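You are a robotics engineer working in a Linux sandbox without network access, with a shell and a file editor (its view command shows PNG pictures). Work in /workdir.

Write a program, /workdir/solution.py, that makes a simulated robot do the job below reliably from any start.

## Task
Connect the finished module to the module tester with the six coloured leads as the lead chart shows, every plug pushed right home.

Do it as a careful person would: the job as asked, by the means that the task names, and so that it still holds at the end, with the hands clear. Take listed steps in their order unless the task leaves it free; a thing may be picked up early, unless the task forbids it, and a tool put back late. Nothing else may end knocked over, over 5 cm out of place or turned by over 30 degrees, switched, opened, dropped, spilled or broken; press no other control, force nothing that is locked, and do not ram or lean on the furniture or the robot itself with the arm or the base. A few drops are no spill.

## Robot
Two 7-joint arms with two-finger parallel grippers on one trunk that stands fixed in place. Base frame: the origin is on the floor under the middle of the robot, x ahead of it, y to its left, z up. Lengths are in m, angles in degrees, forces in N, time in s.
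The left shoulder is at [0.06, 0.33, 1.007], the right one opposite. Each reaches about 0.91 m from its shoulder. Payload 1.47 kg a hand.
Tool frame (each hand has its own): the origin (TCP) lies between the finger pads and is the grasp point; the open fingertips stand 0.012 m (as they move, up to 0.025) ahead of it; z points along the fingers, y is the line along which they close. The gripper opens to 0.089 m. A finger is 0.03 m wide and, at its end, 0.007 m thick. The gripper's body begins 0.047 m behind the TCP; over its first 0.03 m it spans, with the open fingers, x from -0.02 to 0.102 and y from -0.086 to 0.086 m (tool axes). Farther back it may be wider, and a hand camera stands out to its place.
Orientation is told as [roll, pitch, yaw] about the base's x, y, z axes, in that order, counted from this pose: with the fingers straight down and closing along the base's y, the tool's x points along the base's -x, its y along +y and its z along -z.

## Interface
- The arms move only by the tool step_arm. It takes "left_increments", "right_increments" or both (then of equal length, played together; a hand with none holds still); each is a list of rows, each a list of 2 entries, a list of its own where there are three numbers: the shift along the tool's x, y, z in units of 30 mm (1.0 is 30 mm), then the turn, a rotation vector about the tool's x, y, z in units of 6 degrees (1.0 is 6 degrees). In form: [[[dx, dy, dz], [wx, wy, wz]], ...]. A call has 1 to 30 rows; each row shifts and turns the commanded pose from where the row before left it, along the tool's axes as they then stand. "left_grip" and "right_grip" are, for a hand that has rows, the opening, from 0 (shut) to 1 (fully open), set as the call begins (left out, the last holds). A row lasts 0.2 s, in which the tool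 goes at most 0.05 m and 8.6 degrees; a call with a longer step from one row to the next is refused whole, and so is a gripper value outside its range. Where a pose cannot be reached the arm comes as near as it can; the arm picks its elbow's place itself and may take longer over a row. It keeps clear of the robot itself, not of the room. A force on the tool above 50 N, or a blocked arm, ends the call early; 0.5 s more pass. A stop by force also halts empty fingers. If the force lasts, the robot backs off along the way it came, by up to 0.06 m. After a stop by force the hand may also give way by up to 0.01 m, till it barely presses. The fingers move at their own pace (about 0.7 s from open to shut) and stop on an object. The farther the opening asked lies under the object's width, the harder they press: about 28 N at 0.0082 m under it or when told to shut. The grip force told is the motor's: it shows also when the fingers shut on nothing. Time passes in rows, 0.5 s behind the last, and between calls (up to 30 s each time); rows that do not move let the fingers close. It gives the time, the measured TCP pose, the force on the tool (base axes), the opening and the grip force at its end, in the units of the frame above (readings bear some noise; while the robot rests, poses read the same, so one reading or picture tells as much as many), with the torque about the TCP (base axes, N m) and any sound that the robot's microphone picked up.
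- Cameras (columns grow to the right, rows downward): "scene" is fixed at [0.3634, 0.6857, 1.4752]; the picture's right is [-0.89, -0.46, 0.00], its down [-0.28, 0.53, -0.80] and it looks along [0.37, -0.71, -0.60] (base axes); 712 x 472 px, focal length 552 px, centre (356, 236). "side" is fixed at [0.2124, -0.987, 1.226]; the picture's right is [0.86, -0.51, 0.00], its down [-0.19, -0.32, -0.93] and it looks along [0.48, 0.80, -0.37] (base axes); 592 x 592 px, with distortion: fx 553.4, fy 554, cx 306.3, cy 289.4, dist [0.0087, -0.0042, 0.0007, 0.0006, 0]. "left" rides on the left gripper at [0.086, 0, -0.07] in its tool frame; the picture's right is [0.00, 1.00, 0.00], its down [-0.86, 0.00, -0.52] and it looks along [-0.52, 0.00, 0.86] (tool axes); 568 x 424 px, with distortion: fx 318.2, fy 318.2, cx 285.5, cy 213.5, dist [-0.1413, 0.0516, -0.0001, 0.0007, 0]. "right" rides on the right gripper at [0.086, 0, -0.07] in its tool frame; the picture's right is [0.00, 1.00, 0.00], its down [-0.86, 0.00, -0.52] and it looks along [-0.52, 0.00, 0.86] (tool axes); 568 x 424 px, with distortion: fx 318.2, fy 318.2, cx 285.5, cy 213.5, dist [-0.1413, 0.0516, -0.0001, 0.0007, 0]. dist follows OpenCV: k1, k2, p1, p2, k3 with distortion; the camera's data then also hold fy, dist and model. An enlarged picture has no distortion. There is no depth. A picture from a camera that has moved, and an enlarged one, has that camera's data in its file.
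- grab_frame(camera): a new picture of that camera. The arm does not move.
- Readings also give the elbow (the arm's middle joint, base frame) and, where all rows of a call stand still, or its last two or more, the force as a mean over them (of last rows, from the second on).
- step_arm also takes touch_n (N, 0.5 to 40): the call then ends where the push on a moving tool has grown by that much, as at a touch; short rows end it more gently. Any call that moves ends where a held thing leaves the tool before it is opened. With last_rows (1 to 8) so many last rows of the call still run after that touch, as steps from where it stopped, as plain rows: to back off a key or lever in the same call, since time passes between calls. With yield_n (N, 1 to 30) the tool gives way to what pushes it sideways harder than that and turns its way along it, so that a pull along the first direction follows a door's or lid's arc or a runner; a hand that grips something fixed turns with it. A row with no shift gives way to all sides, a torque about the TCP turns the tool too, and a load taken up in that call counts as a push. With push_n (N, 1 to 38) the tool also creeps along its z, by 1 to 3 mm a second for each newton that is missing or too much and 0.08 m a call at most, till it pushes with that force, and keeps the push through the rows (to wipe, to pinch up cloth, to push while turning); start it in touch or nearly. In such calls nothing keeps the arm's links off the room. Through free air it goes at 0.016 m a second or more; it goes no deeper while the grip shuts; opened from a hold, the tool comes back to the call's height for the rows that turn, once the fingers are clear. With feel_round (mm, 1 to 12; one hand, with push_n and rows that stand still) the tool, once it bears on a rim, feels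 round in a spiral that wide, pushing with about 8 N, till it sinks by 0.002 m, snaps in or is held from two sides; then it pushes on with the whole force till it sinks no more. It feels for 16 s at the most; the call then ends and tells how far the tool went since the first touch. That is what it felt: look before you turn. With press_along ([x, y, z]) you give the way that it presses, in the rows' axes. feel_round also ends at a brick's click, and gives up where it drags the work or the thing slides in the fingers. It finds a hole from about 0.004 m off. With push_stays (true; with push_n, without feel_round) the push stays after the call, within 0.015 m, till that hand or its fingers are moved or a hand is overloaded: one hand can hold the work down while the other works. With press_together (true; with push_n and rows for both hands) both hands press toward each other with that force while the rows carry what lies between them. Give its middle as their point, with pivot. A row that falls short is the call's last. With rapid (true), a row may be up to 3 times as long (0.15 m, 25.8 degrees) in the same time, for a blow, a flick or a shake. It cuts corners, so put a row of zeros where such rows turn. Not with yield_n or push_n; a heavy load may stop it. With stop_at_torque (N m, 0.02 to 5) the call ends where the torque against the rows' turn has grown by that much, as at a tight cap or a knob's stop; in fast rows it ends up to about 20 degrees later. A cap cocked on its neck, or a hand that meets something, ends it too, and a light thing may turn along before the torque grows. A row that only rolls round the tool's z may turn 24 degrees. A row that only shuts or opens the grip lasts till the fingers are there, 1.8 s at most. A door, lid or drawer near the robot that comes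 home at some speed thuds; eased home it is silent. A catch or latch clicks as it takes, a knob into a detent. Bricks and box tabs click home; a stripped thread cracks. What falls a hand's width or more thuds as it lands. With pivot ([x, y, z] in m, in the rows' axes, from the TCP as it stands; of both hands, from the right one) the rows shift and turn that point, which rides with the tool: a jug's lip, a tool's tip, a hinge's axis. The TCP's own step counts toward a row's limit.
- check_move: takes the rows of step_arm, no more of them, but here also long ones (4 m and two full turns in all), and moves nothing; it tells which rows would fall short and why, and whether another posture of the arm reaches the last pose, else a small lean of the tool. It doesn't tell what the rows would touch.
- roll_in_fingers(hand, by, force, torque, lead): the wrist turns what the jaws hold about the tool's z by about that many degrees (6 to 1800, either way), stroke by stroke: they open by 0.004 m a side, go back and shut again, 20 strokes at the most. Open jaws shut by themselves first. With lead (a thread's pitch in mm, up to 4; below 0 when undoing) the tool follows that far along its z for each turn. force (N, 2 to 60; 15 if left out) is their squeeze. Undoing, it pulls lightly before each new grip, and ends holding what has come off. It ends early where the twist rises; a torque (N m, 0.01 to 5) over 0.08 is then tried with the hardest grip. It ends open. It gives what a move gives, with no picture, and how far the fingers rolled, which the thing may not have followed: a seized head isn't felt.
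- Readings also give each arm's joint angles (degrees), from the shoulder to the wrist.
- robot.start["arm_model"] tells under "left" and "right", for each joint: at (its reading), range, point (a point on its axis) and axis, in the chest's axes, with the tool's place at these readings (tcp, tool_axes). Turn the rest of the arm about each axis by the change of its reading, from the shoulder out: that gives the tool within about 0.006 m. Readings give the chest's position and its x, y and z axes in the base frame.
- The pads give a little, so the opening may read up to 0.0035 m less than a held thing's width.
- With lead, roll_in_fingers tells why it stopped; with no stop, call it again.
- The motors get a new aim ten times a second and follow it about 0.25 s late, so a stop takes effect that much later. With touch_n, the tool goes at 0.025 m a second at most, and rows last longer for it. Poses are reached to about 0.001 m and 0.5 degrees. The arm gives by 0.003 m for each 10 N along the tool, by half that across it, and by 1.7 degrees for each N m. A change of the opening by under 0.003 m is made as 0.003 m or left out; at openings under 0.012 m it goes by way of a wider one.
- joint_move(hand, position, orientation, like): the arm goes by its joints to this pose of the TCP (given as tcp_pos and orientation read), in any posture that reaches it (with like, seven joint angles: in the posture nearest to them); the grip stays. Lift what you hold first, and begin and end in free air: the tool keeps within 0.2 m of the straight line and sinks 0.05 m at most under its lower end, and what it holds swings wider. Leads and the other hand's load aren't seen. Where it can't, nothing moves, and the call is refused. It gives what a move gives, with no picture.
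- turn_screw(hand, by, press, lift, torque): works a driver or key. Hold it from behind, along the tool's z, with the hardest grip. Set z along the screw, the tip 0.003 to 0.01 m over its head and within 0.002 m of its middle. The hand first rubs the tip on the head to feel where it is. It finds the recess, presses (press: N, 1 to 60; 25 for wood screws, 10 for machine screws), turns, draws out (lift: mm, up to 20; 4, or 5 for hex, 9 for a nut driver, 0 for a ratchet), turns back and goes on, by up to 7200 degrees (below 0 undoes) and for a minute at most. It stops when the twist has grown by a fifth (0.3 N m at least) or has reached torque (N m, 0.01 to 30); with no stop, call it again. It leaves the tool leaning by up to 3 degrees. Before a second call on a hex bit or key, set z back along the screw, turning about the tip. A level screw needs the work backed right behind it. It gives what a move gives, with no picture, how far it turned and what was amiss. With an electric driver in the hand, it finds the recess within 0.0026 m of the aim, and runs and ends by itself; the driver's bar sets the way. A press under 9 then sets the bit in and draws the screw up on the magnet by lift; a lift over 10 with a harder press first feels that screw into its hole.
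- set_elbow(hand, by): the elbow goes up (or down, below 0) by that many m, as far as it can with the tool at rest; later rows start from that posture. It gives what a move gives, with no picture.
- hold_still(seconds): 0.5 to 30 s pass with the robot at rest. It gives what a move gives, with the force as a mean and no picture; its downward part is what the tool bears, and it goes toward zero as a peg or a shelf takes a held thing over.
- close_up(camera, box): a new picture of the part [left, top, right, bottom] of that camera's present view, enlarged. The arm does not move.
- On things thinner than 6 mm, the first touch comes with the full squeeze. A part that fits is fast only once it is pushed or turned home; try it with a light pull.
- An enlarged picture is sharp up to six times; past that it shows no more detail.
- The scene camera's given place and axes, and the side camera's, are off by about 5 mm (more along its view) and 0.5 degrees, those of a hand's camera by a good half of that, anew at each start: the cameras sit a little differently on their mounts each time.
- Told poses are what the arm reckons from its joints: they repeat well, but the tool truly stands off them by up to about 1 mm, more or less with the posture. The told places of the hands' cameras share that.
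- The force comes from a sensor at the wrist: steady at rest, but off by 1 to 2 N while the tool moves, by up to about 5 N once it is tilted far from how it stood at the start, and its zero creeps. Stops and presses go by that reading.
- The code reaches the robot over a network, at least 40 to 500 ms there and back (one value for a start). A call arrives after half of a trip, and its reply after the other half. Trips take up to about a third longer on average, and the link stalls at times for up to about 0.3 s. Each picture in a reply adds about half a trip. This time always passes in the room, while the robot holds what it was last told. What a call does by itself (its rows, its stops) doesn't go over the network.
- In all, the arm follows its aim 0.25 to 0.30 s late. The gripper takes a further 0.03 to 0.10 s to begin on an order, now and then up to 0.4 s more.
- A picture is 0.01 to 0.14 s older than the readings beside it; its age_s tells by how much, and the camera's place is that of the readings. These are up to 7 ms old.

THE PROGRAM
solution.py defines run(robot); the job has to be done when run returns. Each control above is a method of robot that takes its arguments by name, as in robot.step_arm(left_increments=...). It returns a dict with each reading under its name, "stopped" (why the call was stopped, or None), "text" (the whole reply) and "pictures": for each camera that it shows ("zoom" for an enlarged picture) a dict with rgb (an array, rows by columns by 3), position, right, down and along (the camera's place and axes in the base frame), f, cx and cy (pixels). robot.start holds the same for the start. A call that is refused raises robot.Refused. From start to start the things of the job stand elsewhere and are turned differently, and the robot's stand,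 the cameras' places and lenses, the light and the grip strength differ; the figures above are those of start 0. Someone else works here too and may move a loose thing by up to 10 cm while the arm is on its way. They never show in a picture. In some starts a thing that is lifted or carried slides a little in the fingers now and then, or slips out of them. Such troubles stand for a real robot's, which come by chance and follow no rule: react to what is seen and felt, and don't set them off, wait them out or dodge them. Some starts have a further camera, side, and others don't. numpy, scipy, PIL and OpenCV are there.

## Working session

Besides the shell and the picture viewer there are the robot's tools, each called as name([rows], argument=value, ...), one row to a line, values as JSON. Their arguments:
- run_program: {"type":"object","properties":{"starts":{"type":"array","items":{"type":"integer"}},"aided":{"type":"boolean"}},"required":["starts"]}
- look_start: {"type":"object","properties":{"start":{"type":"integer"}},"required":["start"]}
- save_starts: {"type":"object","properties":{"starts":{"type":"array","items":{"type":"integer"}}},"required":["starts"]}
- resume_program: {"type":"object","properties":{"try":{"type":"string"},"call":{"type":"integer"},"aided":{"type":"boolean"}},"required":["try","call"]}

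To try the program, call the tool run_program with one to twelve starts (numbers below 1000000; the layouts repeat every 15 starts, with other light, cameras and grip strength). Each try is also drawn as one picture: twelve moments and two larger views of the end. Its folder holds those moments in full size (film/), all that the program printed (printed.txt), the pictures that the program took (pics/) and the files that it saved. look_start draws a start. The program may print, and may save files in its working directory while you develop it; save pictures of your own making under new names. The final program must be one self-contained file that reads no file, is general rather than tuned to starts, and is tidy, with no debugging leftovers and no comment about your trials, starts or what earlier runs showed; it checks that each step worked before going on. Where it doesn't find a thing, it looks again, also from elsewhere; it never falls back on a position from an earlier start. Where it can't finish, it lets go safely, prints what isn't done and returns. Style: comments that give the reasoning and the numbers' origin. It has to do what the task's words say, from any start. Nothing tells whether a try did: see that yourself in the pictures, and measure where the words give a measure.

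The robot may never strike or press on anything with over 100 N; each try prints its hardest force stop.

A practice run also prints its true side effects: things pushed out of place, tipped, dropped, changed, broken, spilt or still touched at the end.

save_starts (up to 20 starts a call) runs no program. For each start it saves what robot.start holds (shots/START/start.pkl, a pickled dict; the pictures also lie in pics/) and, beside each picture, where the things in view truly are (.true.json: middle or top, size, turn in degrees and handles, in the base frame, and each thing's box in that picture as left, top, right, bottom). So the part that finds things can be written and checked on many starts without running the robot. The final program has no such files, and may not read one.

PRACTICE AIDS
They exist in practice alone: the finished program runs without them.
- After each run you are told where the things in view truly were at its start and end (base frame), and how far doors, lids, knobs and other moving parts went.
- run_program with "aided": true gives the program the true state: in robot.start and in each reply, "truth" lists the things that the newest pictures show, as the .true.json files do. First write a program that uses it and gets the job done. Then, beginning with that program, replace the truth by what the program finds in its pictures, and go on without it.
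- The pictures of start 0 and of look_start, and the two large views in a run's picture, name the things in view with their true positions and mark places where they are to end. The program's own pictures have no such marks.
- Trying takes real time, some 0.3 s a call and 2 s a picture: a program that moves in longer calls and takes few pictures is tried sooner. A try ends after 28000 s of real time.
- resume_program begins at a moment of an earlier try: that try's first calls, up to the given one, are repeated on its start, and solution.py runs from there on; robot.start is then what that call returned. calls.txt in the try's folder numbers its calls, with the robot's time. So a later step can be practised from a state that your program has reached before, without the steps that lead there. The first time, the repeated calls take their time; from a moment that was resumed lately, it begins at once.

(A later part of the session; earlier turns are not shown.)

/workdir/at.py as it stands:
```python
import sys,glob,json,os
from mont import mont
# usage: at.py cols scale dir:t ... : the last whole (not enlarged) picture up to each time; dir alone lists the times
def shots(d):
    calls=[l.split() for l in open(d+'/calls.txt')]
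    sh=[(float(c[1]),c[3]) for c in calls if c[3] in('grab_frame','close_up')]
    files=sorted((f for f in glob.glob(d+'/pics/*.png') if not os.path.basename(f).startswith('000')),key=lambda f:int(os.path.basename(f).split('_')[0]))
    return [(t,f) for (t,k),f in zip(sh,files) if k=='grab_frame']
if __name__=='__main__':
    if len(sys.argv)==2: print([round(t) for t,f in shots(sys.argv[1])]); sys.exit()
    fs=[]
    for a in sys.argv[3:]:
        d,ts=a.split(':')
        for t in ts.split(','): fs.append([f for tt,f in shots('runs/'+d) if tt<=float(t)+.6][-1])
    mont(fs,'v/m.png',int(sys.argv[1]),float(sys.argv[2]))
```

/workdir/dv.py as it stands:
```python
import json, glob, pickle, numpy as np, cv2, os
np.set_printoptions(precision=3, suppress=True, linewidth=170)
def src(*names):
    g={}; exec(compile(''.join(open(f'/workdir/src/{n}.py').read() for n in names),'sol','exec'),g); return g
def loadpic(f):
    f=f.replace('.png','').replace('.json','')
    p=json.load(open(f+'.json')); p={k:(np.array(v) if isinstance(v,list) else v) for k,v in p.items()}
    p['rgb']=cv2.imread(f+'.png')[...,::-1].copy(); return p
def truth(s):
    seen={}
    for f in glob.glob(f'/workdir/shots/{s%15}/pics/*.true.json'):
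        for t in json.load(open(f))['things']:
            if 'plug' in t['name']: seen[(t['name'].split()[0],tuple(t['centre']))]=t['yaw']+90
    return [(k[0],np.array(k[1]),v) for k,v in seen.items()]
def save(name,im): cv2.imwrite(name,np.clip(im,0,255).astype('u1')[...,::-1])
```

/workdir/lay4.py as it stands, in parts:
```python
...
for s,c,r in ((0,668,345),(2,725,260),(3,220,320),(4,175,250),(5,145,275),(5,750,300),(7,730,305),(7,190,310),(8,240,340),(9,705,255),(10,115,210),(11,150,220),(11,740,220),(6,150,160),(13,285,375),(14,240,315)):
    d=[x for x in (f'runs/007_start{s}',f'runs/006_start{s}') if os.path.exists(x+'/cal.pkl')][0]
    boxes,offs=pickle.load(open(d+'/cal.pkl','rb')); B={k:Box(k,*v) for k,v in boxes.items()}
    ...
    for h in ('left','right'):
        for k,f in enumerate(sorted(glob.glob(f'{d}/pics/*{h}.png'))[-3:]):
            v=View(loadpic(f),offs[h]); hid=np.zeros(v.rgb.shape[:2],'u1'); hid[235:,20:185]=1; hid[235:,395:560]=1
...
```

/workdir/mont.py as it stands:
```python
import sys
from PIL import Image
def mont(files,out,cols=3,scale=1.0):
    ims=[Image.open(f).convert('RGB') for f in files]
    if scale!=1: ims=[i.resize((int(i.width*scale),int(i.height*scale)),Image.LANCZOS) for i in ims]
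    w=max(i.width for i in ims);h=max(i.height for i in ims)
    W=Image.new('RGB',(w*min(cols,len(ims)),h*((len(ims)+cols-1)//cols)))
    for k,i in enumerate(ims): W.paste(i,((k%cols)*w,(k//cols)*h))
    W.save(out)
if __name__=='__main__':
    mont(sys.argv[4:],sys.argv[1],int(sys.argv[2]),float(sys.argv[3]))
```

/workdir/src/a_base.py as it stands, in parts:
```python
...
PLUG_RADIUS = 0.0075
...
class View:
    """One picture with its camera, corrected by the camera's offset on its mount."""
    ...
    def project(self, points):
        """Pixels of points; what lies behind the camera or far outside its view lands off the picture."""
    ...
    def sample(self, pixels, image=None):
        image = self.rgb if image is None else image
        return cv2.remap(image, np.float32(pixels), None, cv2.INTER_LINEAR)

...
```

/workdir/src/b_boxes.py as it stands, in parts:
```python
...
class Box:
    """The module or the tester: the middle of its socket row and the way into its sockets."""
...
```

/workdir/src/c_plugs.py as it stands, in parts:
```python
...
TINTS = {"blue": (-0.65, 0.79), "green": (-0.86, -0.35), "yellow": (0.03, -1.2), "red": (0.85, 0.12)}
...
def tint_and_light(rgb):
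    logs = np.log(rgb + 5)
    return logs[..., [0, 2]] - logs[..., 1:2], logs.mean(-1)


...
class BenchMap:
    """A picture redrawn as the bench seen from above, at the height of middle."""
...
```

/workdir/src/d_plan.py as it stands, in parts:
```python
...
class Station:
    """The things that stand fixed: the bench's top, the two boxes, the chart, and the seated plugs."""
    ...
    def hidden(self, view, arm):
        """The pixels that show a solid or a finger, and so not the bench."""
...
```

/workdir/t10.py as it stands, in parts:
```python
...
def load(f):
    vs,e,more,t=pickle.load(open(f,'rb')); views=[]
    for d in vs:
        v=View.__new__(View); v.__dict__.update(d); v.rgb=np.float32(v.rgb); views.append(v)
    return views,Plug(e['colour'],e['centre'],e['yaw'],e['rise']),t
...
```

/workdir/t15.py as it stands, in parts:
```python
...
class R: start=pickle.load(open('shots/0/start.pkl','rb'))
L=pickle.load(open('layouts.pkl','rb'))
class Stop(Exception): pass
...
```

View /workdir/v/m.png

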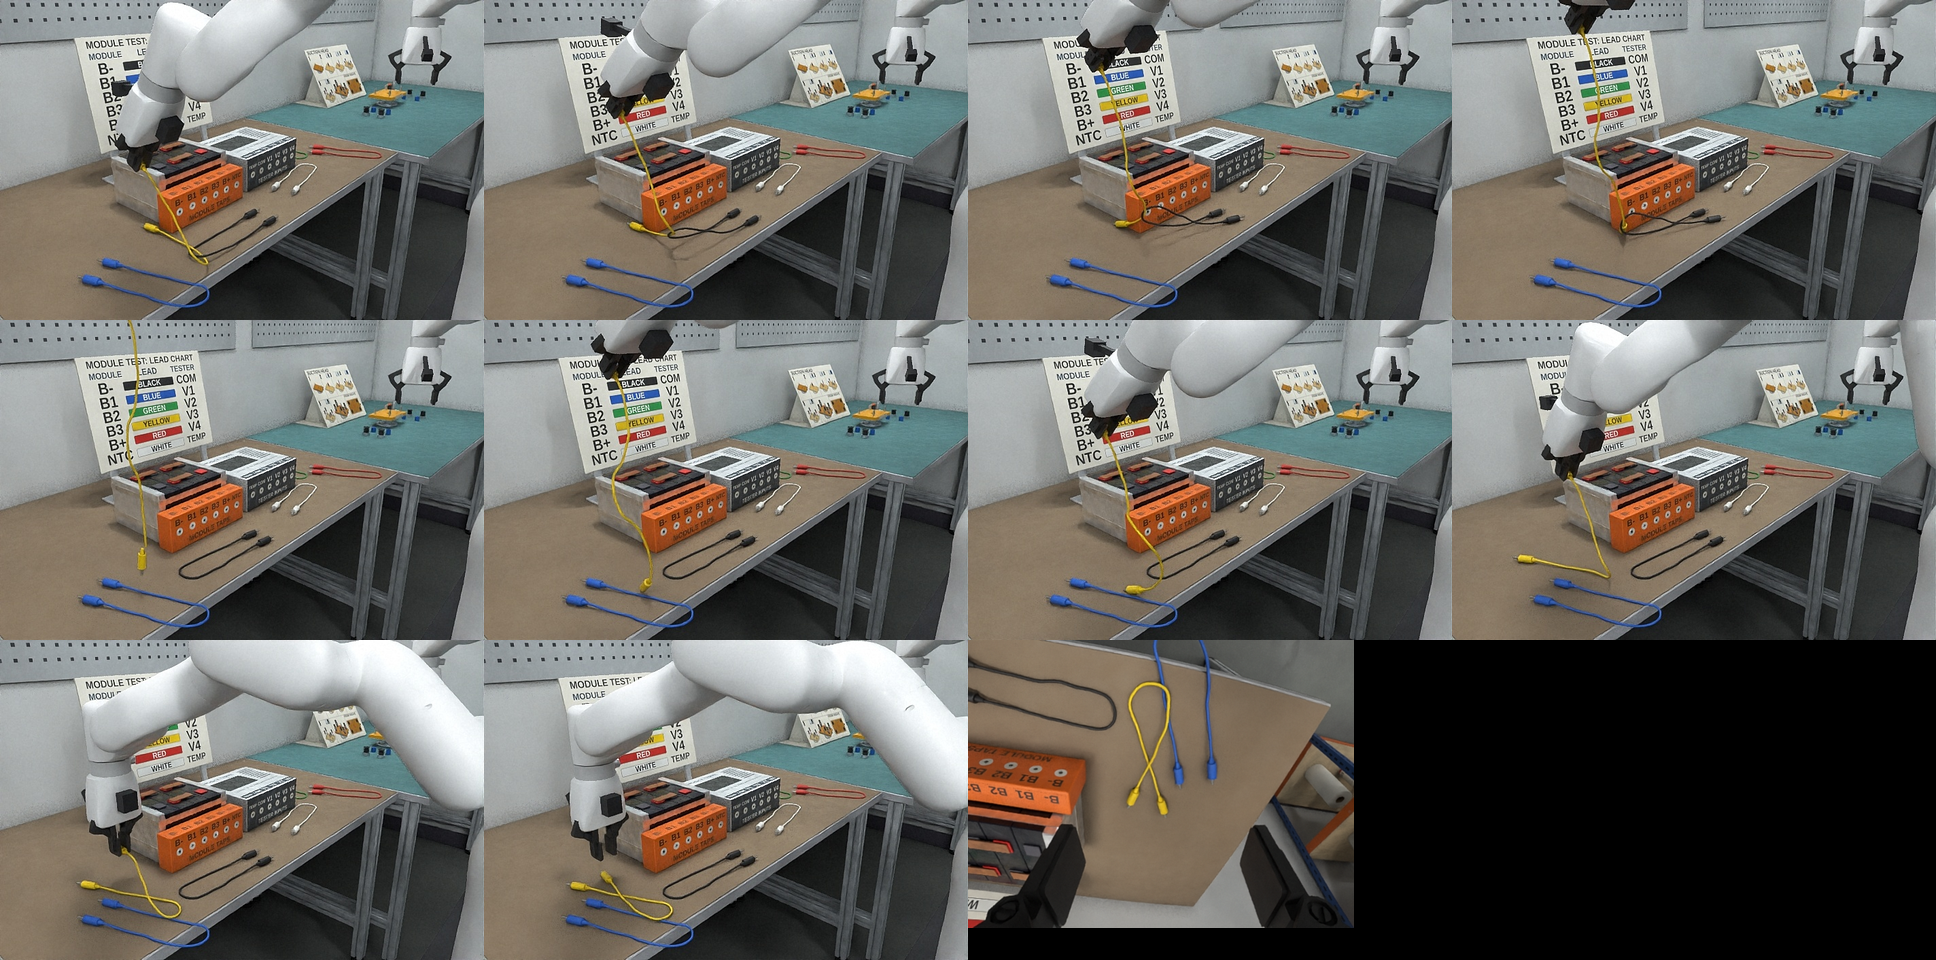

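```bash
cd /workdir && grep -c "left the tool\|slipped" runs/0*/log.txt | grep -v ':0'; grep -h "left the tool\|slipped" runs/0*/log.txt | cut -c1-140 | sort | uniq -c; cat > t16.py <<'E'
from dv import *
from at import shots
import sys
globals().update(src('a_base','b_boxes','c_plugs','d_plan'))
L=pickle.load(open('layouts.pkl','rb'))
class A:
    def read(s,w): return 0.089
def maps_for(d,s,files,offs=None):
    st=Station(*[Box(k,*v) for k,v in L[s][0].items()]); out=[]
    for f in files:
        pic=loadpic(f); h='left' if 'left' in f else 'right'; side=1 if h=='left' else -1
        v=View(pic,offs[h] if offs else np.zeros(6))
        x,y=np.meshgrid(np.arange(.53,.64,.004),st.gap[1]+side*np.arange(.1,.45,.004)); u=v.project(np.stack([x,y,x*0+.74],-1)); ok=(u[...,0]>0)&(u[...,0]<567)&(u[...,1]>0)&(u[...,1]<235)
        if ok.sum()<50: continue
        v.bench_tint=np.median(tint_and_light(v.sample(u))[0][ok],0)
        a=A(); a.aim=np.array([0,0,5,0,0,0.]); hid=st.hidden(v,a); hid[235:,20:185]=1; hid[235:,395:560]=1
        out.append((side,v,BenchMap(v,hid,np.array([st.gap[0]-.03,st.gap[1]+side*.33,st.top+PLUG_RADIUS]),0.2)))
    return st,out
if __name__=='__main__':
  tiles=[]
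  for s in range(15):
    d=[x for x in (f'runs/007_start{s}',f'runs/006_start{s}') if os.path.exists(x+'/cal.pkl')][0]
    offs=pickle.load(open(d+'/cal.pkl','rb'))[1]
    st,ms=maps_for(d,s,[f for h in ('left','right') for f in sorted(glob.glob(f'{d}/pics/*{h}.png'))[-3:]],offs)
    for side in (1,-1):
        m=max((m for sd,v,m in ms if sd==side),key=lambda m:m.seen[60:200,100:300].sum())
        tint=np.max([m.maps[c] for c in TINTS],0)
        im=np.dstack([m.maps['white'],tint,np.maximum(m.maps['dark'],m.maps['black'])])*255+40*m.seen[...,None]
        im=np.clip(im,0,255).astype('u1')[::-1,::-1][100:].copy(); cv2.putText(im,str(s),(5,25),0,.9,(255,255,0),2); tiles.append(im[:300,50:350])
  save('v/m.png',np.vstack([np.hstack(tiles[i:i+6]) for i in range(0,30,6)]))
E
python t16.py
```

```text
runs/013_start17/log.txt:1
runs/015_start13/log.txt:1
runs/015_start4/log.txt:1
runs/015_start6/log.txt:1
      1   NOTE go_to [ 0.661 -0.018  0.855 11.375  1.231 12.897] [ 0.659 -0.019  0.845 11.468  0.908 11.999] [0.9, 50.3, 36.0, 72.2, -17.0, 60.1, -1
      1   TROUBLE the green plug did not get there (stopped in row 1 (right hand): the held thing left the tool; the commanded pose is now the measu
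      1   TROUBLE the green plug did not get there (stopped in row 3 (right hand): the held thing left the tool; the commanded pose is now the measu
      1   TROUBLE the yellow plug did not get there (stopped in row 3 (left hand): the held thing left the tool; the commanded pose is now the measu
```

View /workdir/v/m.png

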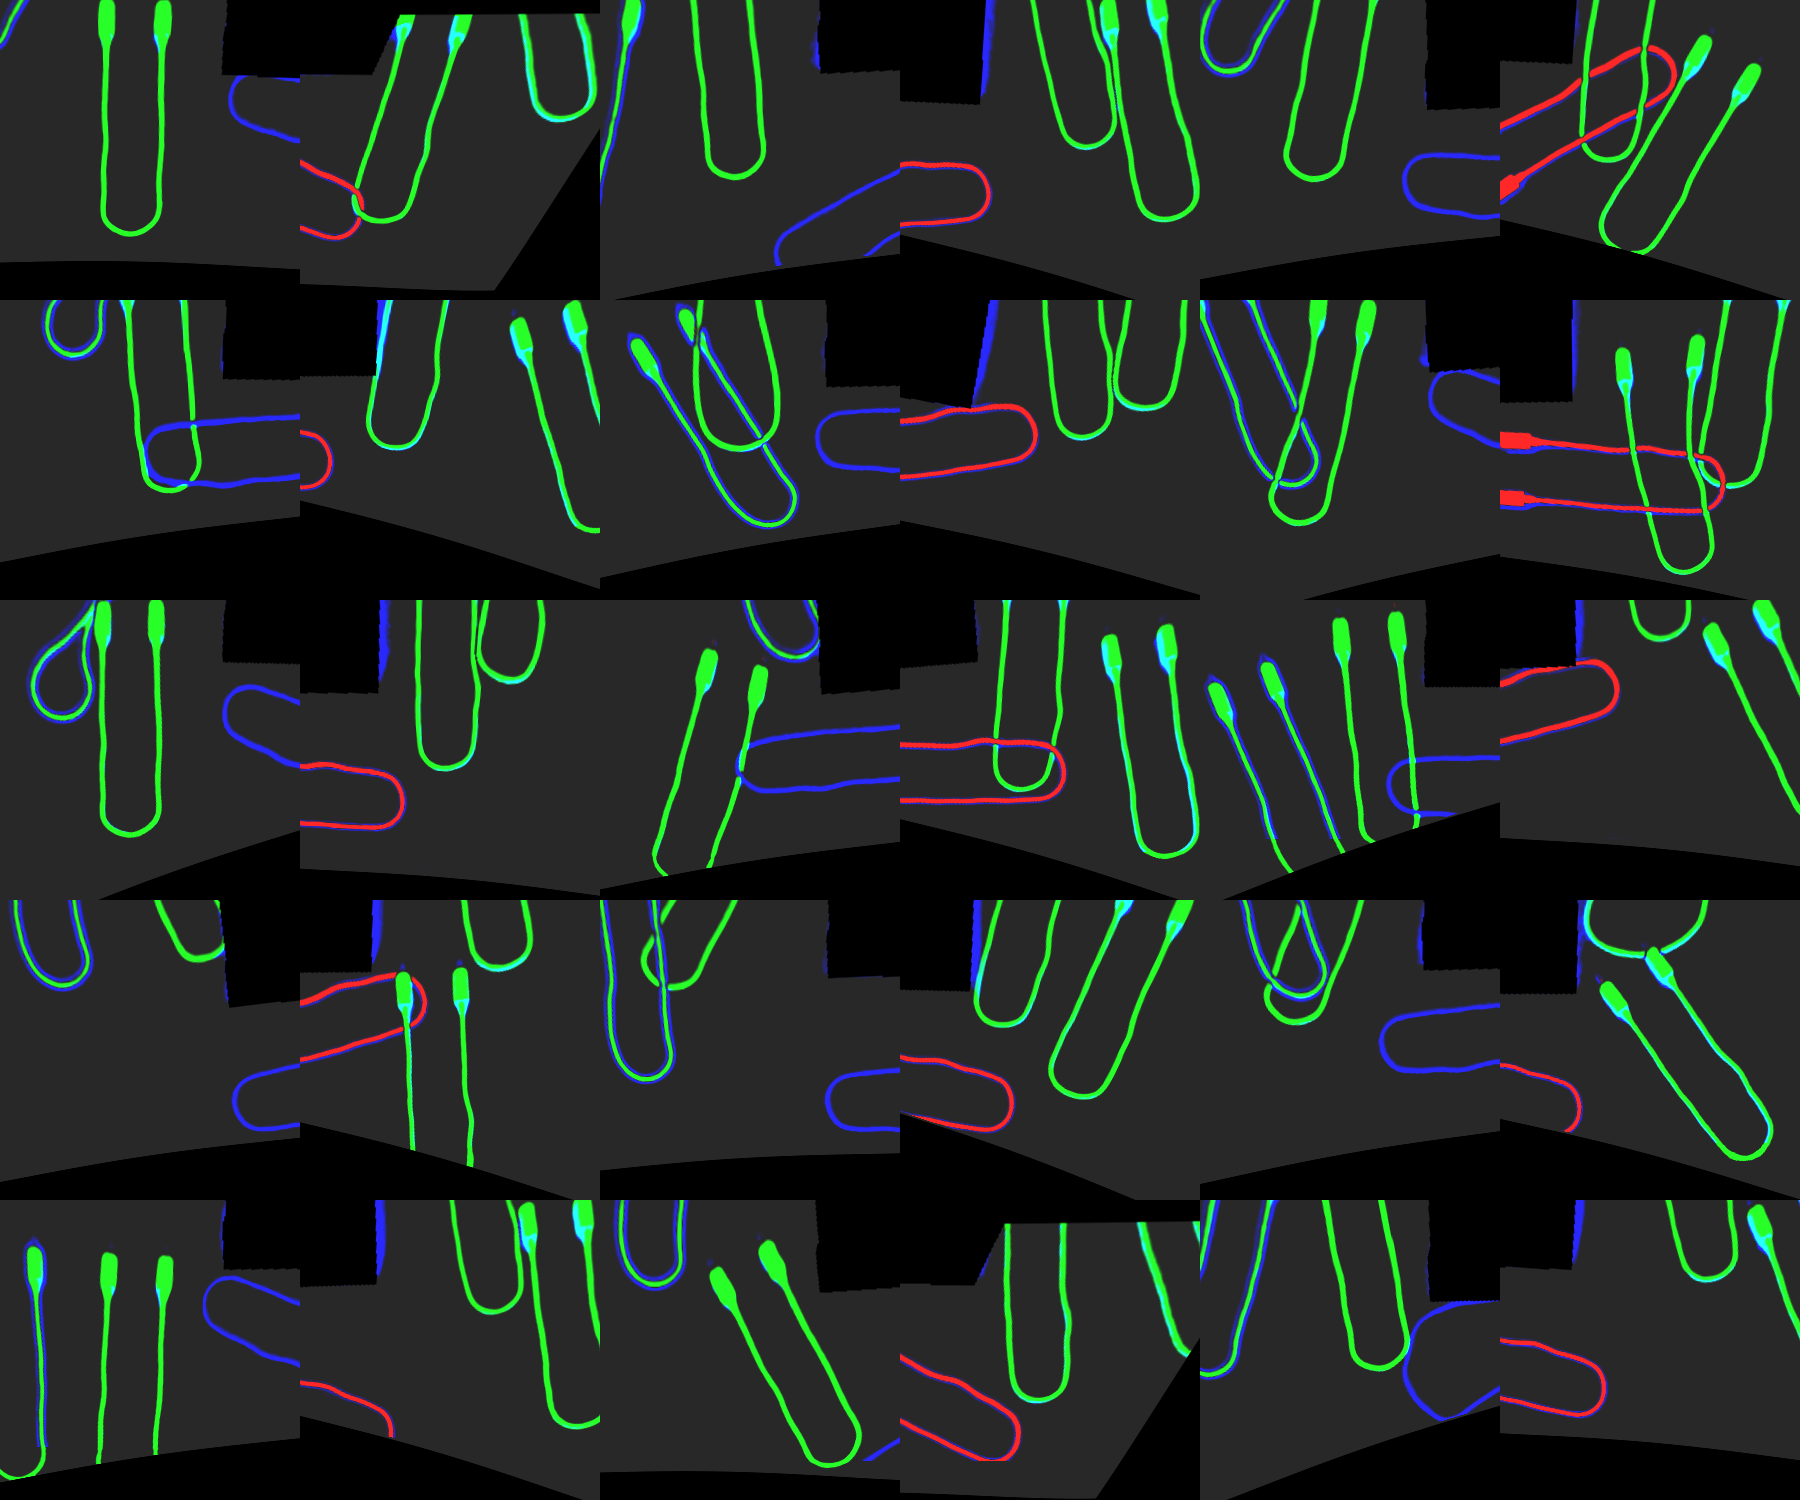

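```bash
cd /workdir && cat mk.sh && wc -l src/*.py && cat src/a_base.py
```

```text
# sh mk.sh [debug]
if [ "$1" = debug ]; then cat src/a_base.py src/b_boxes.py src/c_plugs.py src/d_plan.py src/e_job.py src/z_debug.py > solution.py
else cat src/a_base.py src/b_boxes.py src/c_plugs.py src/d_plan.py src/e_job.py | grep -Ev '^\s*(log|draw|start_debug)\(' > solution.py; fi
python -m pyflakes solution.py 2>/dev/null; python -c "import solution"
  254 src/a_base.py
  144 src/b_boxes.py
  287 src/c_plugs.py
  240 src/d_plan.py
  664 src/e_job.py
   20 src/t_survey.py
   30 src/x_hoist.py
   49 src/z_debug.py
 1688 total
"""Connect the battery module to the module tester with the six test leads.

The hands' cameras measure the two boxes and find the plugs. Lead by lead, each plug is taken from
above, laid nearer first if need be, felt into its socket, pushed until it snaps, and then looked at.
Cords spring and drag, so every plug is looked at afresh before it is taken.
"""
from collections import Counter
from contextlib import suppress
from functools import cached_property
from itertools import chain, islice, permutations, product

import cv2
import numpy as np
from scipy.optimize import least_squares
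from scipy.spatial.transform import Rotation

# The lead chart: colour -> (module socket, tester socket).
CHART = {"black": ("B-", "COM"), "blue": ("B1", "V1"), "green": ("B2", "V2"),
         "yellow": ("B3", "V3"), "red": ("B+", "V4"), "white": ("NTC", "TEMP")}
# The socket labels as printed on the two fronts, from left to right.
LABELS = {"module": ("B-", "B1", "B2", "B3", "B+", "NTC"),
          "tester": ("TEMP", "COM", "V1", "V2", "V3", "V4")}

# Sizes of the equipment (m), measured in calibrated close pictures.
PITCH = 0.038            # from socket to socket
SOCKET_HEIGHT = 0.045    # socket axis over the bench
LID = {"module": 0.04, "tester": 0.047}      # the top's front edge over the socket axis
RING_RADIUS, HOLE_RADIUS = 0.009, 0.0025
PLUG_RADIUS = 0.0075
BODY_HALF = 0.015        # the plug's body is 30 mm long; its middle is the plug's origin
PIN_TIP = 0.031          # the pin stands 16 mm out of the body

CELL = 0.001             # of the maps that show things from above
WIDE_OPEN = 0.089
UP = np.array([0.0, 0.0, 1.0])
FINGERS_DOWN = np.diag([-1.0, 1.0, -1.0])


class Trouble(Exception):
    """A step did not work; whoever catches this looks again or gives up."""


class Stuck(Trouble):
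    """Nothing was found that could be done, so doing the same again will hardly help."""


def heading(yaw):
    return np.array([np.cos(np.radians(yaw)), np.sin(np.radians(yaw)), 0.0])


def bearing(vector):
    return np.degrees(np.arctan2(vector[1], vector[0]))


def wrap(angle, middle=0.0):
    return (angle - middle + 180.0) % 360.0 - 180.0 + middle


def pose(position, yaw, tilt, lean=0.0):
    """A hand pose. Yaw is not wrapped, so it also tells which way round the wrist is wound.

    At a positive tilt the fingers point along the yaw's heading and the camera trails low; lean
    turns the hand about that heading.
    """
    return np.array([*position, yaw, tilt, lean])


def axes_of(hand_pose):
    yaw, tilt, lean = hand_pose[3:]
    return Rotation.from_euler("ZXY", [yaw, lean, -tilt], degrees=True).as_matrix() @ FINGERS_DOWN


def pose_from(position, turn, near_yaw):
    """The hand pose that is turned so from the one with the fingers straight down."""
    yaw, lean, pitch = turn.as_euler("ZXY", degrees=True)
    return pose(position, wrap(yaw, near_yaw), -pitch, lean)


def shifted(hand_pose, shift):
    return hand_pose + np.r_[shift, 0.0, 0.0, 0.0]


class View:
    """One picture with its camera, corrected by the camera's offset on its mount."""

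    def __init__(self, picture, offset, bench_tint=None):
        self.rgb, self.bench_tint = picture["rgb"].astype(np.float32), bench_tint
        told = Rotation.from_matrix(np.column_stack([picture[k] for k in ("right", "down", "along")]))
        self.at = picture["position"] + told.apply(offset[:3])
        self.axes = (told * Rotation.from_rotvec(offset[3:])).as_matrix()
        self.focal = np.array([picture["f"], picture.get("fy", picture["f"])])
        self.centre = np.array([picture["cx"], picture["cy"]])
        self.dist = np.array(picture.get("dist", np.zeros(5)), float)

    def project(self, points):
        """Pixels of points; what lies behind the camera or far outside its view lands off the picture."""
        local = (np.asarray(points) - self.at) @ self.axes
        x, y = np.moveaxis(local[..., :2] / np.maximum(local[..., 2:], 1e-4), -1, 0)
        k1, k2, p1, p2, k3 = self.dist
        r2 = np.minimum(x * x + y * y, 2.0)
        radial = 1 + r2 * (k1 + r2 * (k2 + r2 * k3))
        bent = np.stack([x * radial + 2 * p1 * x * y + p2 * (r2 + 2 * x * x),
                         y * radial + 2 * p2 * x * y + p1 * (r2 + 2 * y * y)], -1)
        return np.clip(bent * self.focal + self.centre, -5000, 5000)

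    def sample(self, pixels, image=None):
        image = self.rgb if image is None else image
        return cv2.remap(image, np.float32(pixels), None, cv2.INTER_LINEAR)

    @cached_property
    def colours(self):
        return colour_maps(self)

    @cached_property
    def soft(self):
        """The picture for finding edges: the root evens out light and shade, and hue counts
        threefold, since shadows have edges but no hue."""
        soft = np.sqrt(cv2.GaussianBlur(self.rgb, (0, 0), 1.2))
        return soft + 2 * (soft - soft.mean(-1, keepdims=True))


class Arm:
    """One arm, with the pose it was last sent to and the calibration of its camera."""

    # Elbow up, clear of the bench, wrist wound so that it can turn freely toward the middle.
    PARK_JOINTS = [-17, -13, 0, 125, 0, 68, -137]

    def __init__(self, robot, name):
        self.robot, self.name = robot, name
        self.side = 1 if name == "left" else -1
        self.shoulder = np.array(robot.start["chest position"]) + robot.start["arm_model"][name]["point"][0]
        self.park_pose = pose([0.45, 0.45 * self.side, 1.0], 60 * self.side, 0)
        self.camera_offset = np.zeros(6)
        self.bench_tint = None                     # as this arm's camera sees it
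        self.reply = robot.start
        self.aim = self.measured(0.0)
        self.parked = False
        self.strained = False                      # a move was stopped by a force that could have shifted a box
        self.first_picture = robot.start["pictures"][name]
        self.mount = {key: (self.first_picture[key] - self.aim[:3] * (key == "position")) @ axes_of(self.aim)
                      for key in ("position", "right", "down", "along")}

    def read(self, what):
        return self.reply[f"{self.name}_{what}"]

    def measured(self, near_yaw):
        turn = Rotation.from_euler("xyz", self.read("orientation"), degrees=True)
        return pose_from(self.read("tcp_pos"), turn, near_yaw)

    def trace(self, path, step, turn):
        """The poses, one a row, from the present aim through the path's corners."""
        poses = [self.aim]
        for corner in path:
            change = corner - poses[-1]
            count = max(np.linalg.norm(change[:3]) / step, np.linalg.norm(change[3:]) / turn, 1)
            poses += list(np.linspace(poses[-1], corner, int(np.ceil(count)) + 1)[1:])
        return poses

    @staticmethod
    def rows(poses):
        """Rows for step_arm: shifts in units of 30 mm, turns in units of 6 degrees."""
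        rows = []
        for a, b in zip(poses, poses[1:]):
            turn = Rotation.from_matrix(axes_of(a).T @ axes_of(b)).as_rotvec(degrees=True)
            rows.append([((b - a)[:3] @ axes_of(a) / 0.03).tolist(), (turn / 6).tolist()])
        return rows

    def reaches(self, hand_pose):
        """A quick test from the link lengths: the wrist lies 0.247 m behind the TCP and 0.076 m off
        the tool's axis, and gets 0.64 m from the shoulder."""
        fingers = axes_of(hand_pose)[:, 2]
        wrist = hand_pose[:3] - 0.247 * fingers - self.shoulder
        along = wrist @ fingers
        return np.hypot(along, np.linalg.norm(wrist - along * fingers) - 0.076) < 0.637

    def drawn_in(self, hand_pose):
        """The pose, moved toward the shoulder as far as is needed to bring it within reach."""
        inward = -heading(bearing(hand_pose[:3] - self.shoulder))
        nearer = (shifted(hand_pose, step * inward) for step in np.arange(0, 0.3, 0.01))
        return next(filter(self.reaches, nearer), hand_pose)

    def wound(self, yaw, position):
        """This yaw as the wrist reaches it from the park posture. Its end stop lies some 30 degrees
        to the inside of the line from the shoulder."""
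        return wrap(yaw, bearing(position - self.shoulder) + 152 * self.side)

    def can_follow(self, path):
        rows = self.rows(self.trace(path, 0.6, 40.0))
        try:
            return "every row is in reach" in self.robot.check_move(**{f"{self.name}_increments": rows})["text"]
        except self.robot.Refused:
            return False

    def send(self, poses, **options):
        """One call of step_arm. Later rows count from the pose then read, so errors do not add up."""
        self.parked = False
        try:
            self.reply = self.robot.step_arm(**{f"{self.name}_increments": self.rows([self.aim, *poses])}, **options)
        except self.robot.Refused as refusal:
            raise Trouble(f"the {self.name} arm refused a move: {refusal}")
        self.aim = self.measured((self.aim[3] + poses[-1][3]) / 2)
        self.strained |= bool(self.reply["stopped"]) and "push_n" not in options and options.get("touch_n", 50) > 5

    def go(self, *path, step=0.04, opening=None, settle=0, **options):
        """Follow the path, then rest for so many rows. Tells whether the whole of it was run."""
        poses = self.trace([*path, *[path[-1]] * settle], step, 7.0)
        if opening is not None:
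            options[f"{self.name}_grip"] = opening / WIDE_OPEN
        while len(poses) > 1:
            self.send(poses[1:31], **options)
            # The arm gives 3 mm for each 10 N, so only a larger miss means that it fell short.
            give = 0.005 + 0.0004 * np.linalg.norm(self.read("ft_force"))
            miss = self.aim - poses[:31][-1]
            if self.reply["stopped"] or np.linalg.norm(miss[:3]) > give or np.abs(miss[3:]).max() > 3:
                return False
            poses = self.trace(poses[31:], 1.001 * step, 7.01)
        return True

    def must_go(self, *path, **options):
        if not self.go(*path, **options):
            raise Trouble(f"the {self.name} arm did not get there ({self.reply['stopped'] or 'out of reach'})")

    def grip(self, opening):
        self.go(self.aim, opening=opening)
        return self.read("width")

    def reset_posture(self):
        """From a place well clear of the bench: go by the joints to the known park posture."""
        try:
            self.reply = self.robot.joint_move(hand=self.name, position=self.park_pose[:3].tolist(),
                                               orientation=[0, 0, float(self.park_pose[3])], like=self.PARK_JOINTS)
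        except self.robot.Refused as refusal:
            raise Trouble(f"the {self.name} arm cannot be parked: {refusal}")
        self.aim = self.measured(self.park_pose[3])
        self.parked = True

    def picture(self, box=None):
        if box is None:
            return self.robot.grab_frame(camera=self.name)["pictures"][self.name]
        return self.robot.close_up(camera=self.name, box=box)["pictures"]["zoom"]

    def look(self):
        return View(self.picture(), self.camera_offset, self.bench_tint)

    def look_at(self, point, radius):
        """An enlarged picture of what lies within radius of a point."""
        axes = axes_of(self.aim)
        camera = View({**self.first_picture, **{key: axes @ self.mount[key] for key in ("right", "down", "along")},
                       "position": self.aim[:3] + axes @ self.mount["position"]}, self.camera_offset)
        size = np.array(camera.rgb.shape[1::-1])
        half = min(radius * camera.focal[0] / np.linalg.norm(point - camera.at), size[1] / 2 - 1)
        middle = np.clip(camera.project(point), half, size - half)
        box = np.r_[middle - half, middle + half].astype(int).tolist()
        return View(self.picture(box), self.camera_offset, self.bench_tint)
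```

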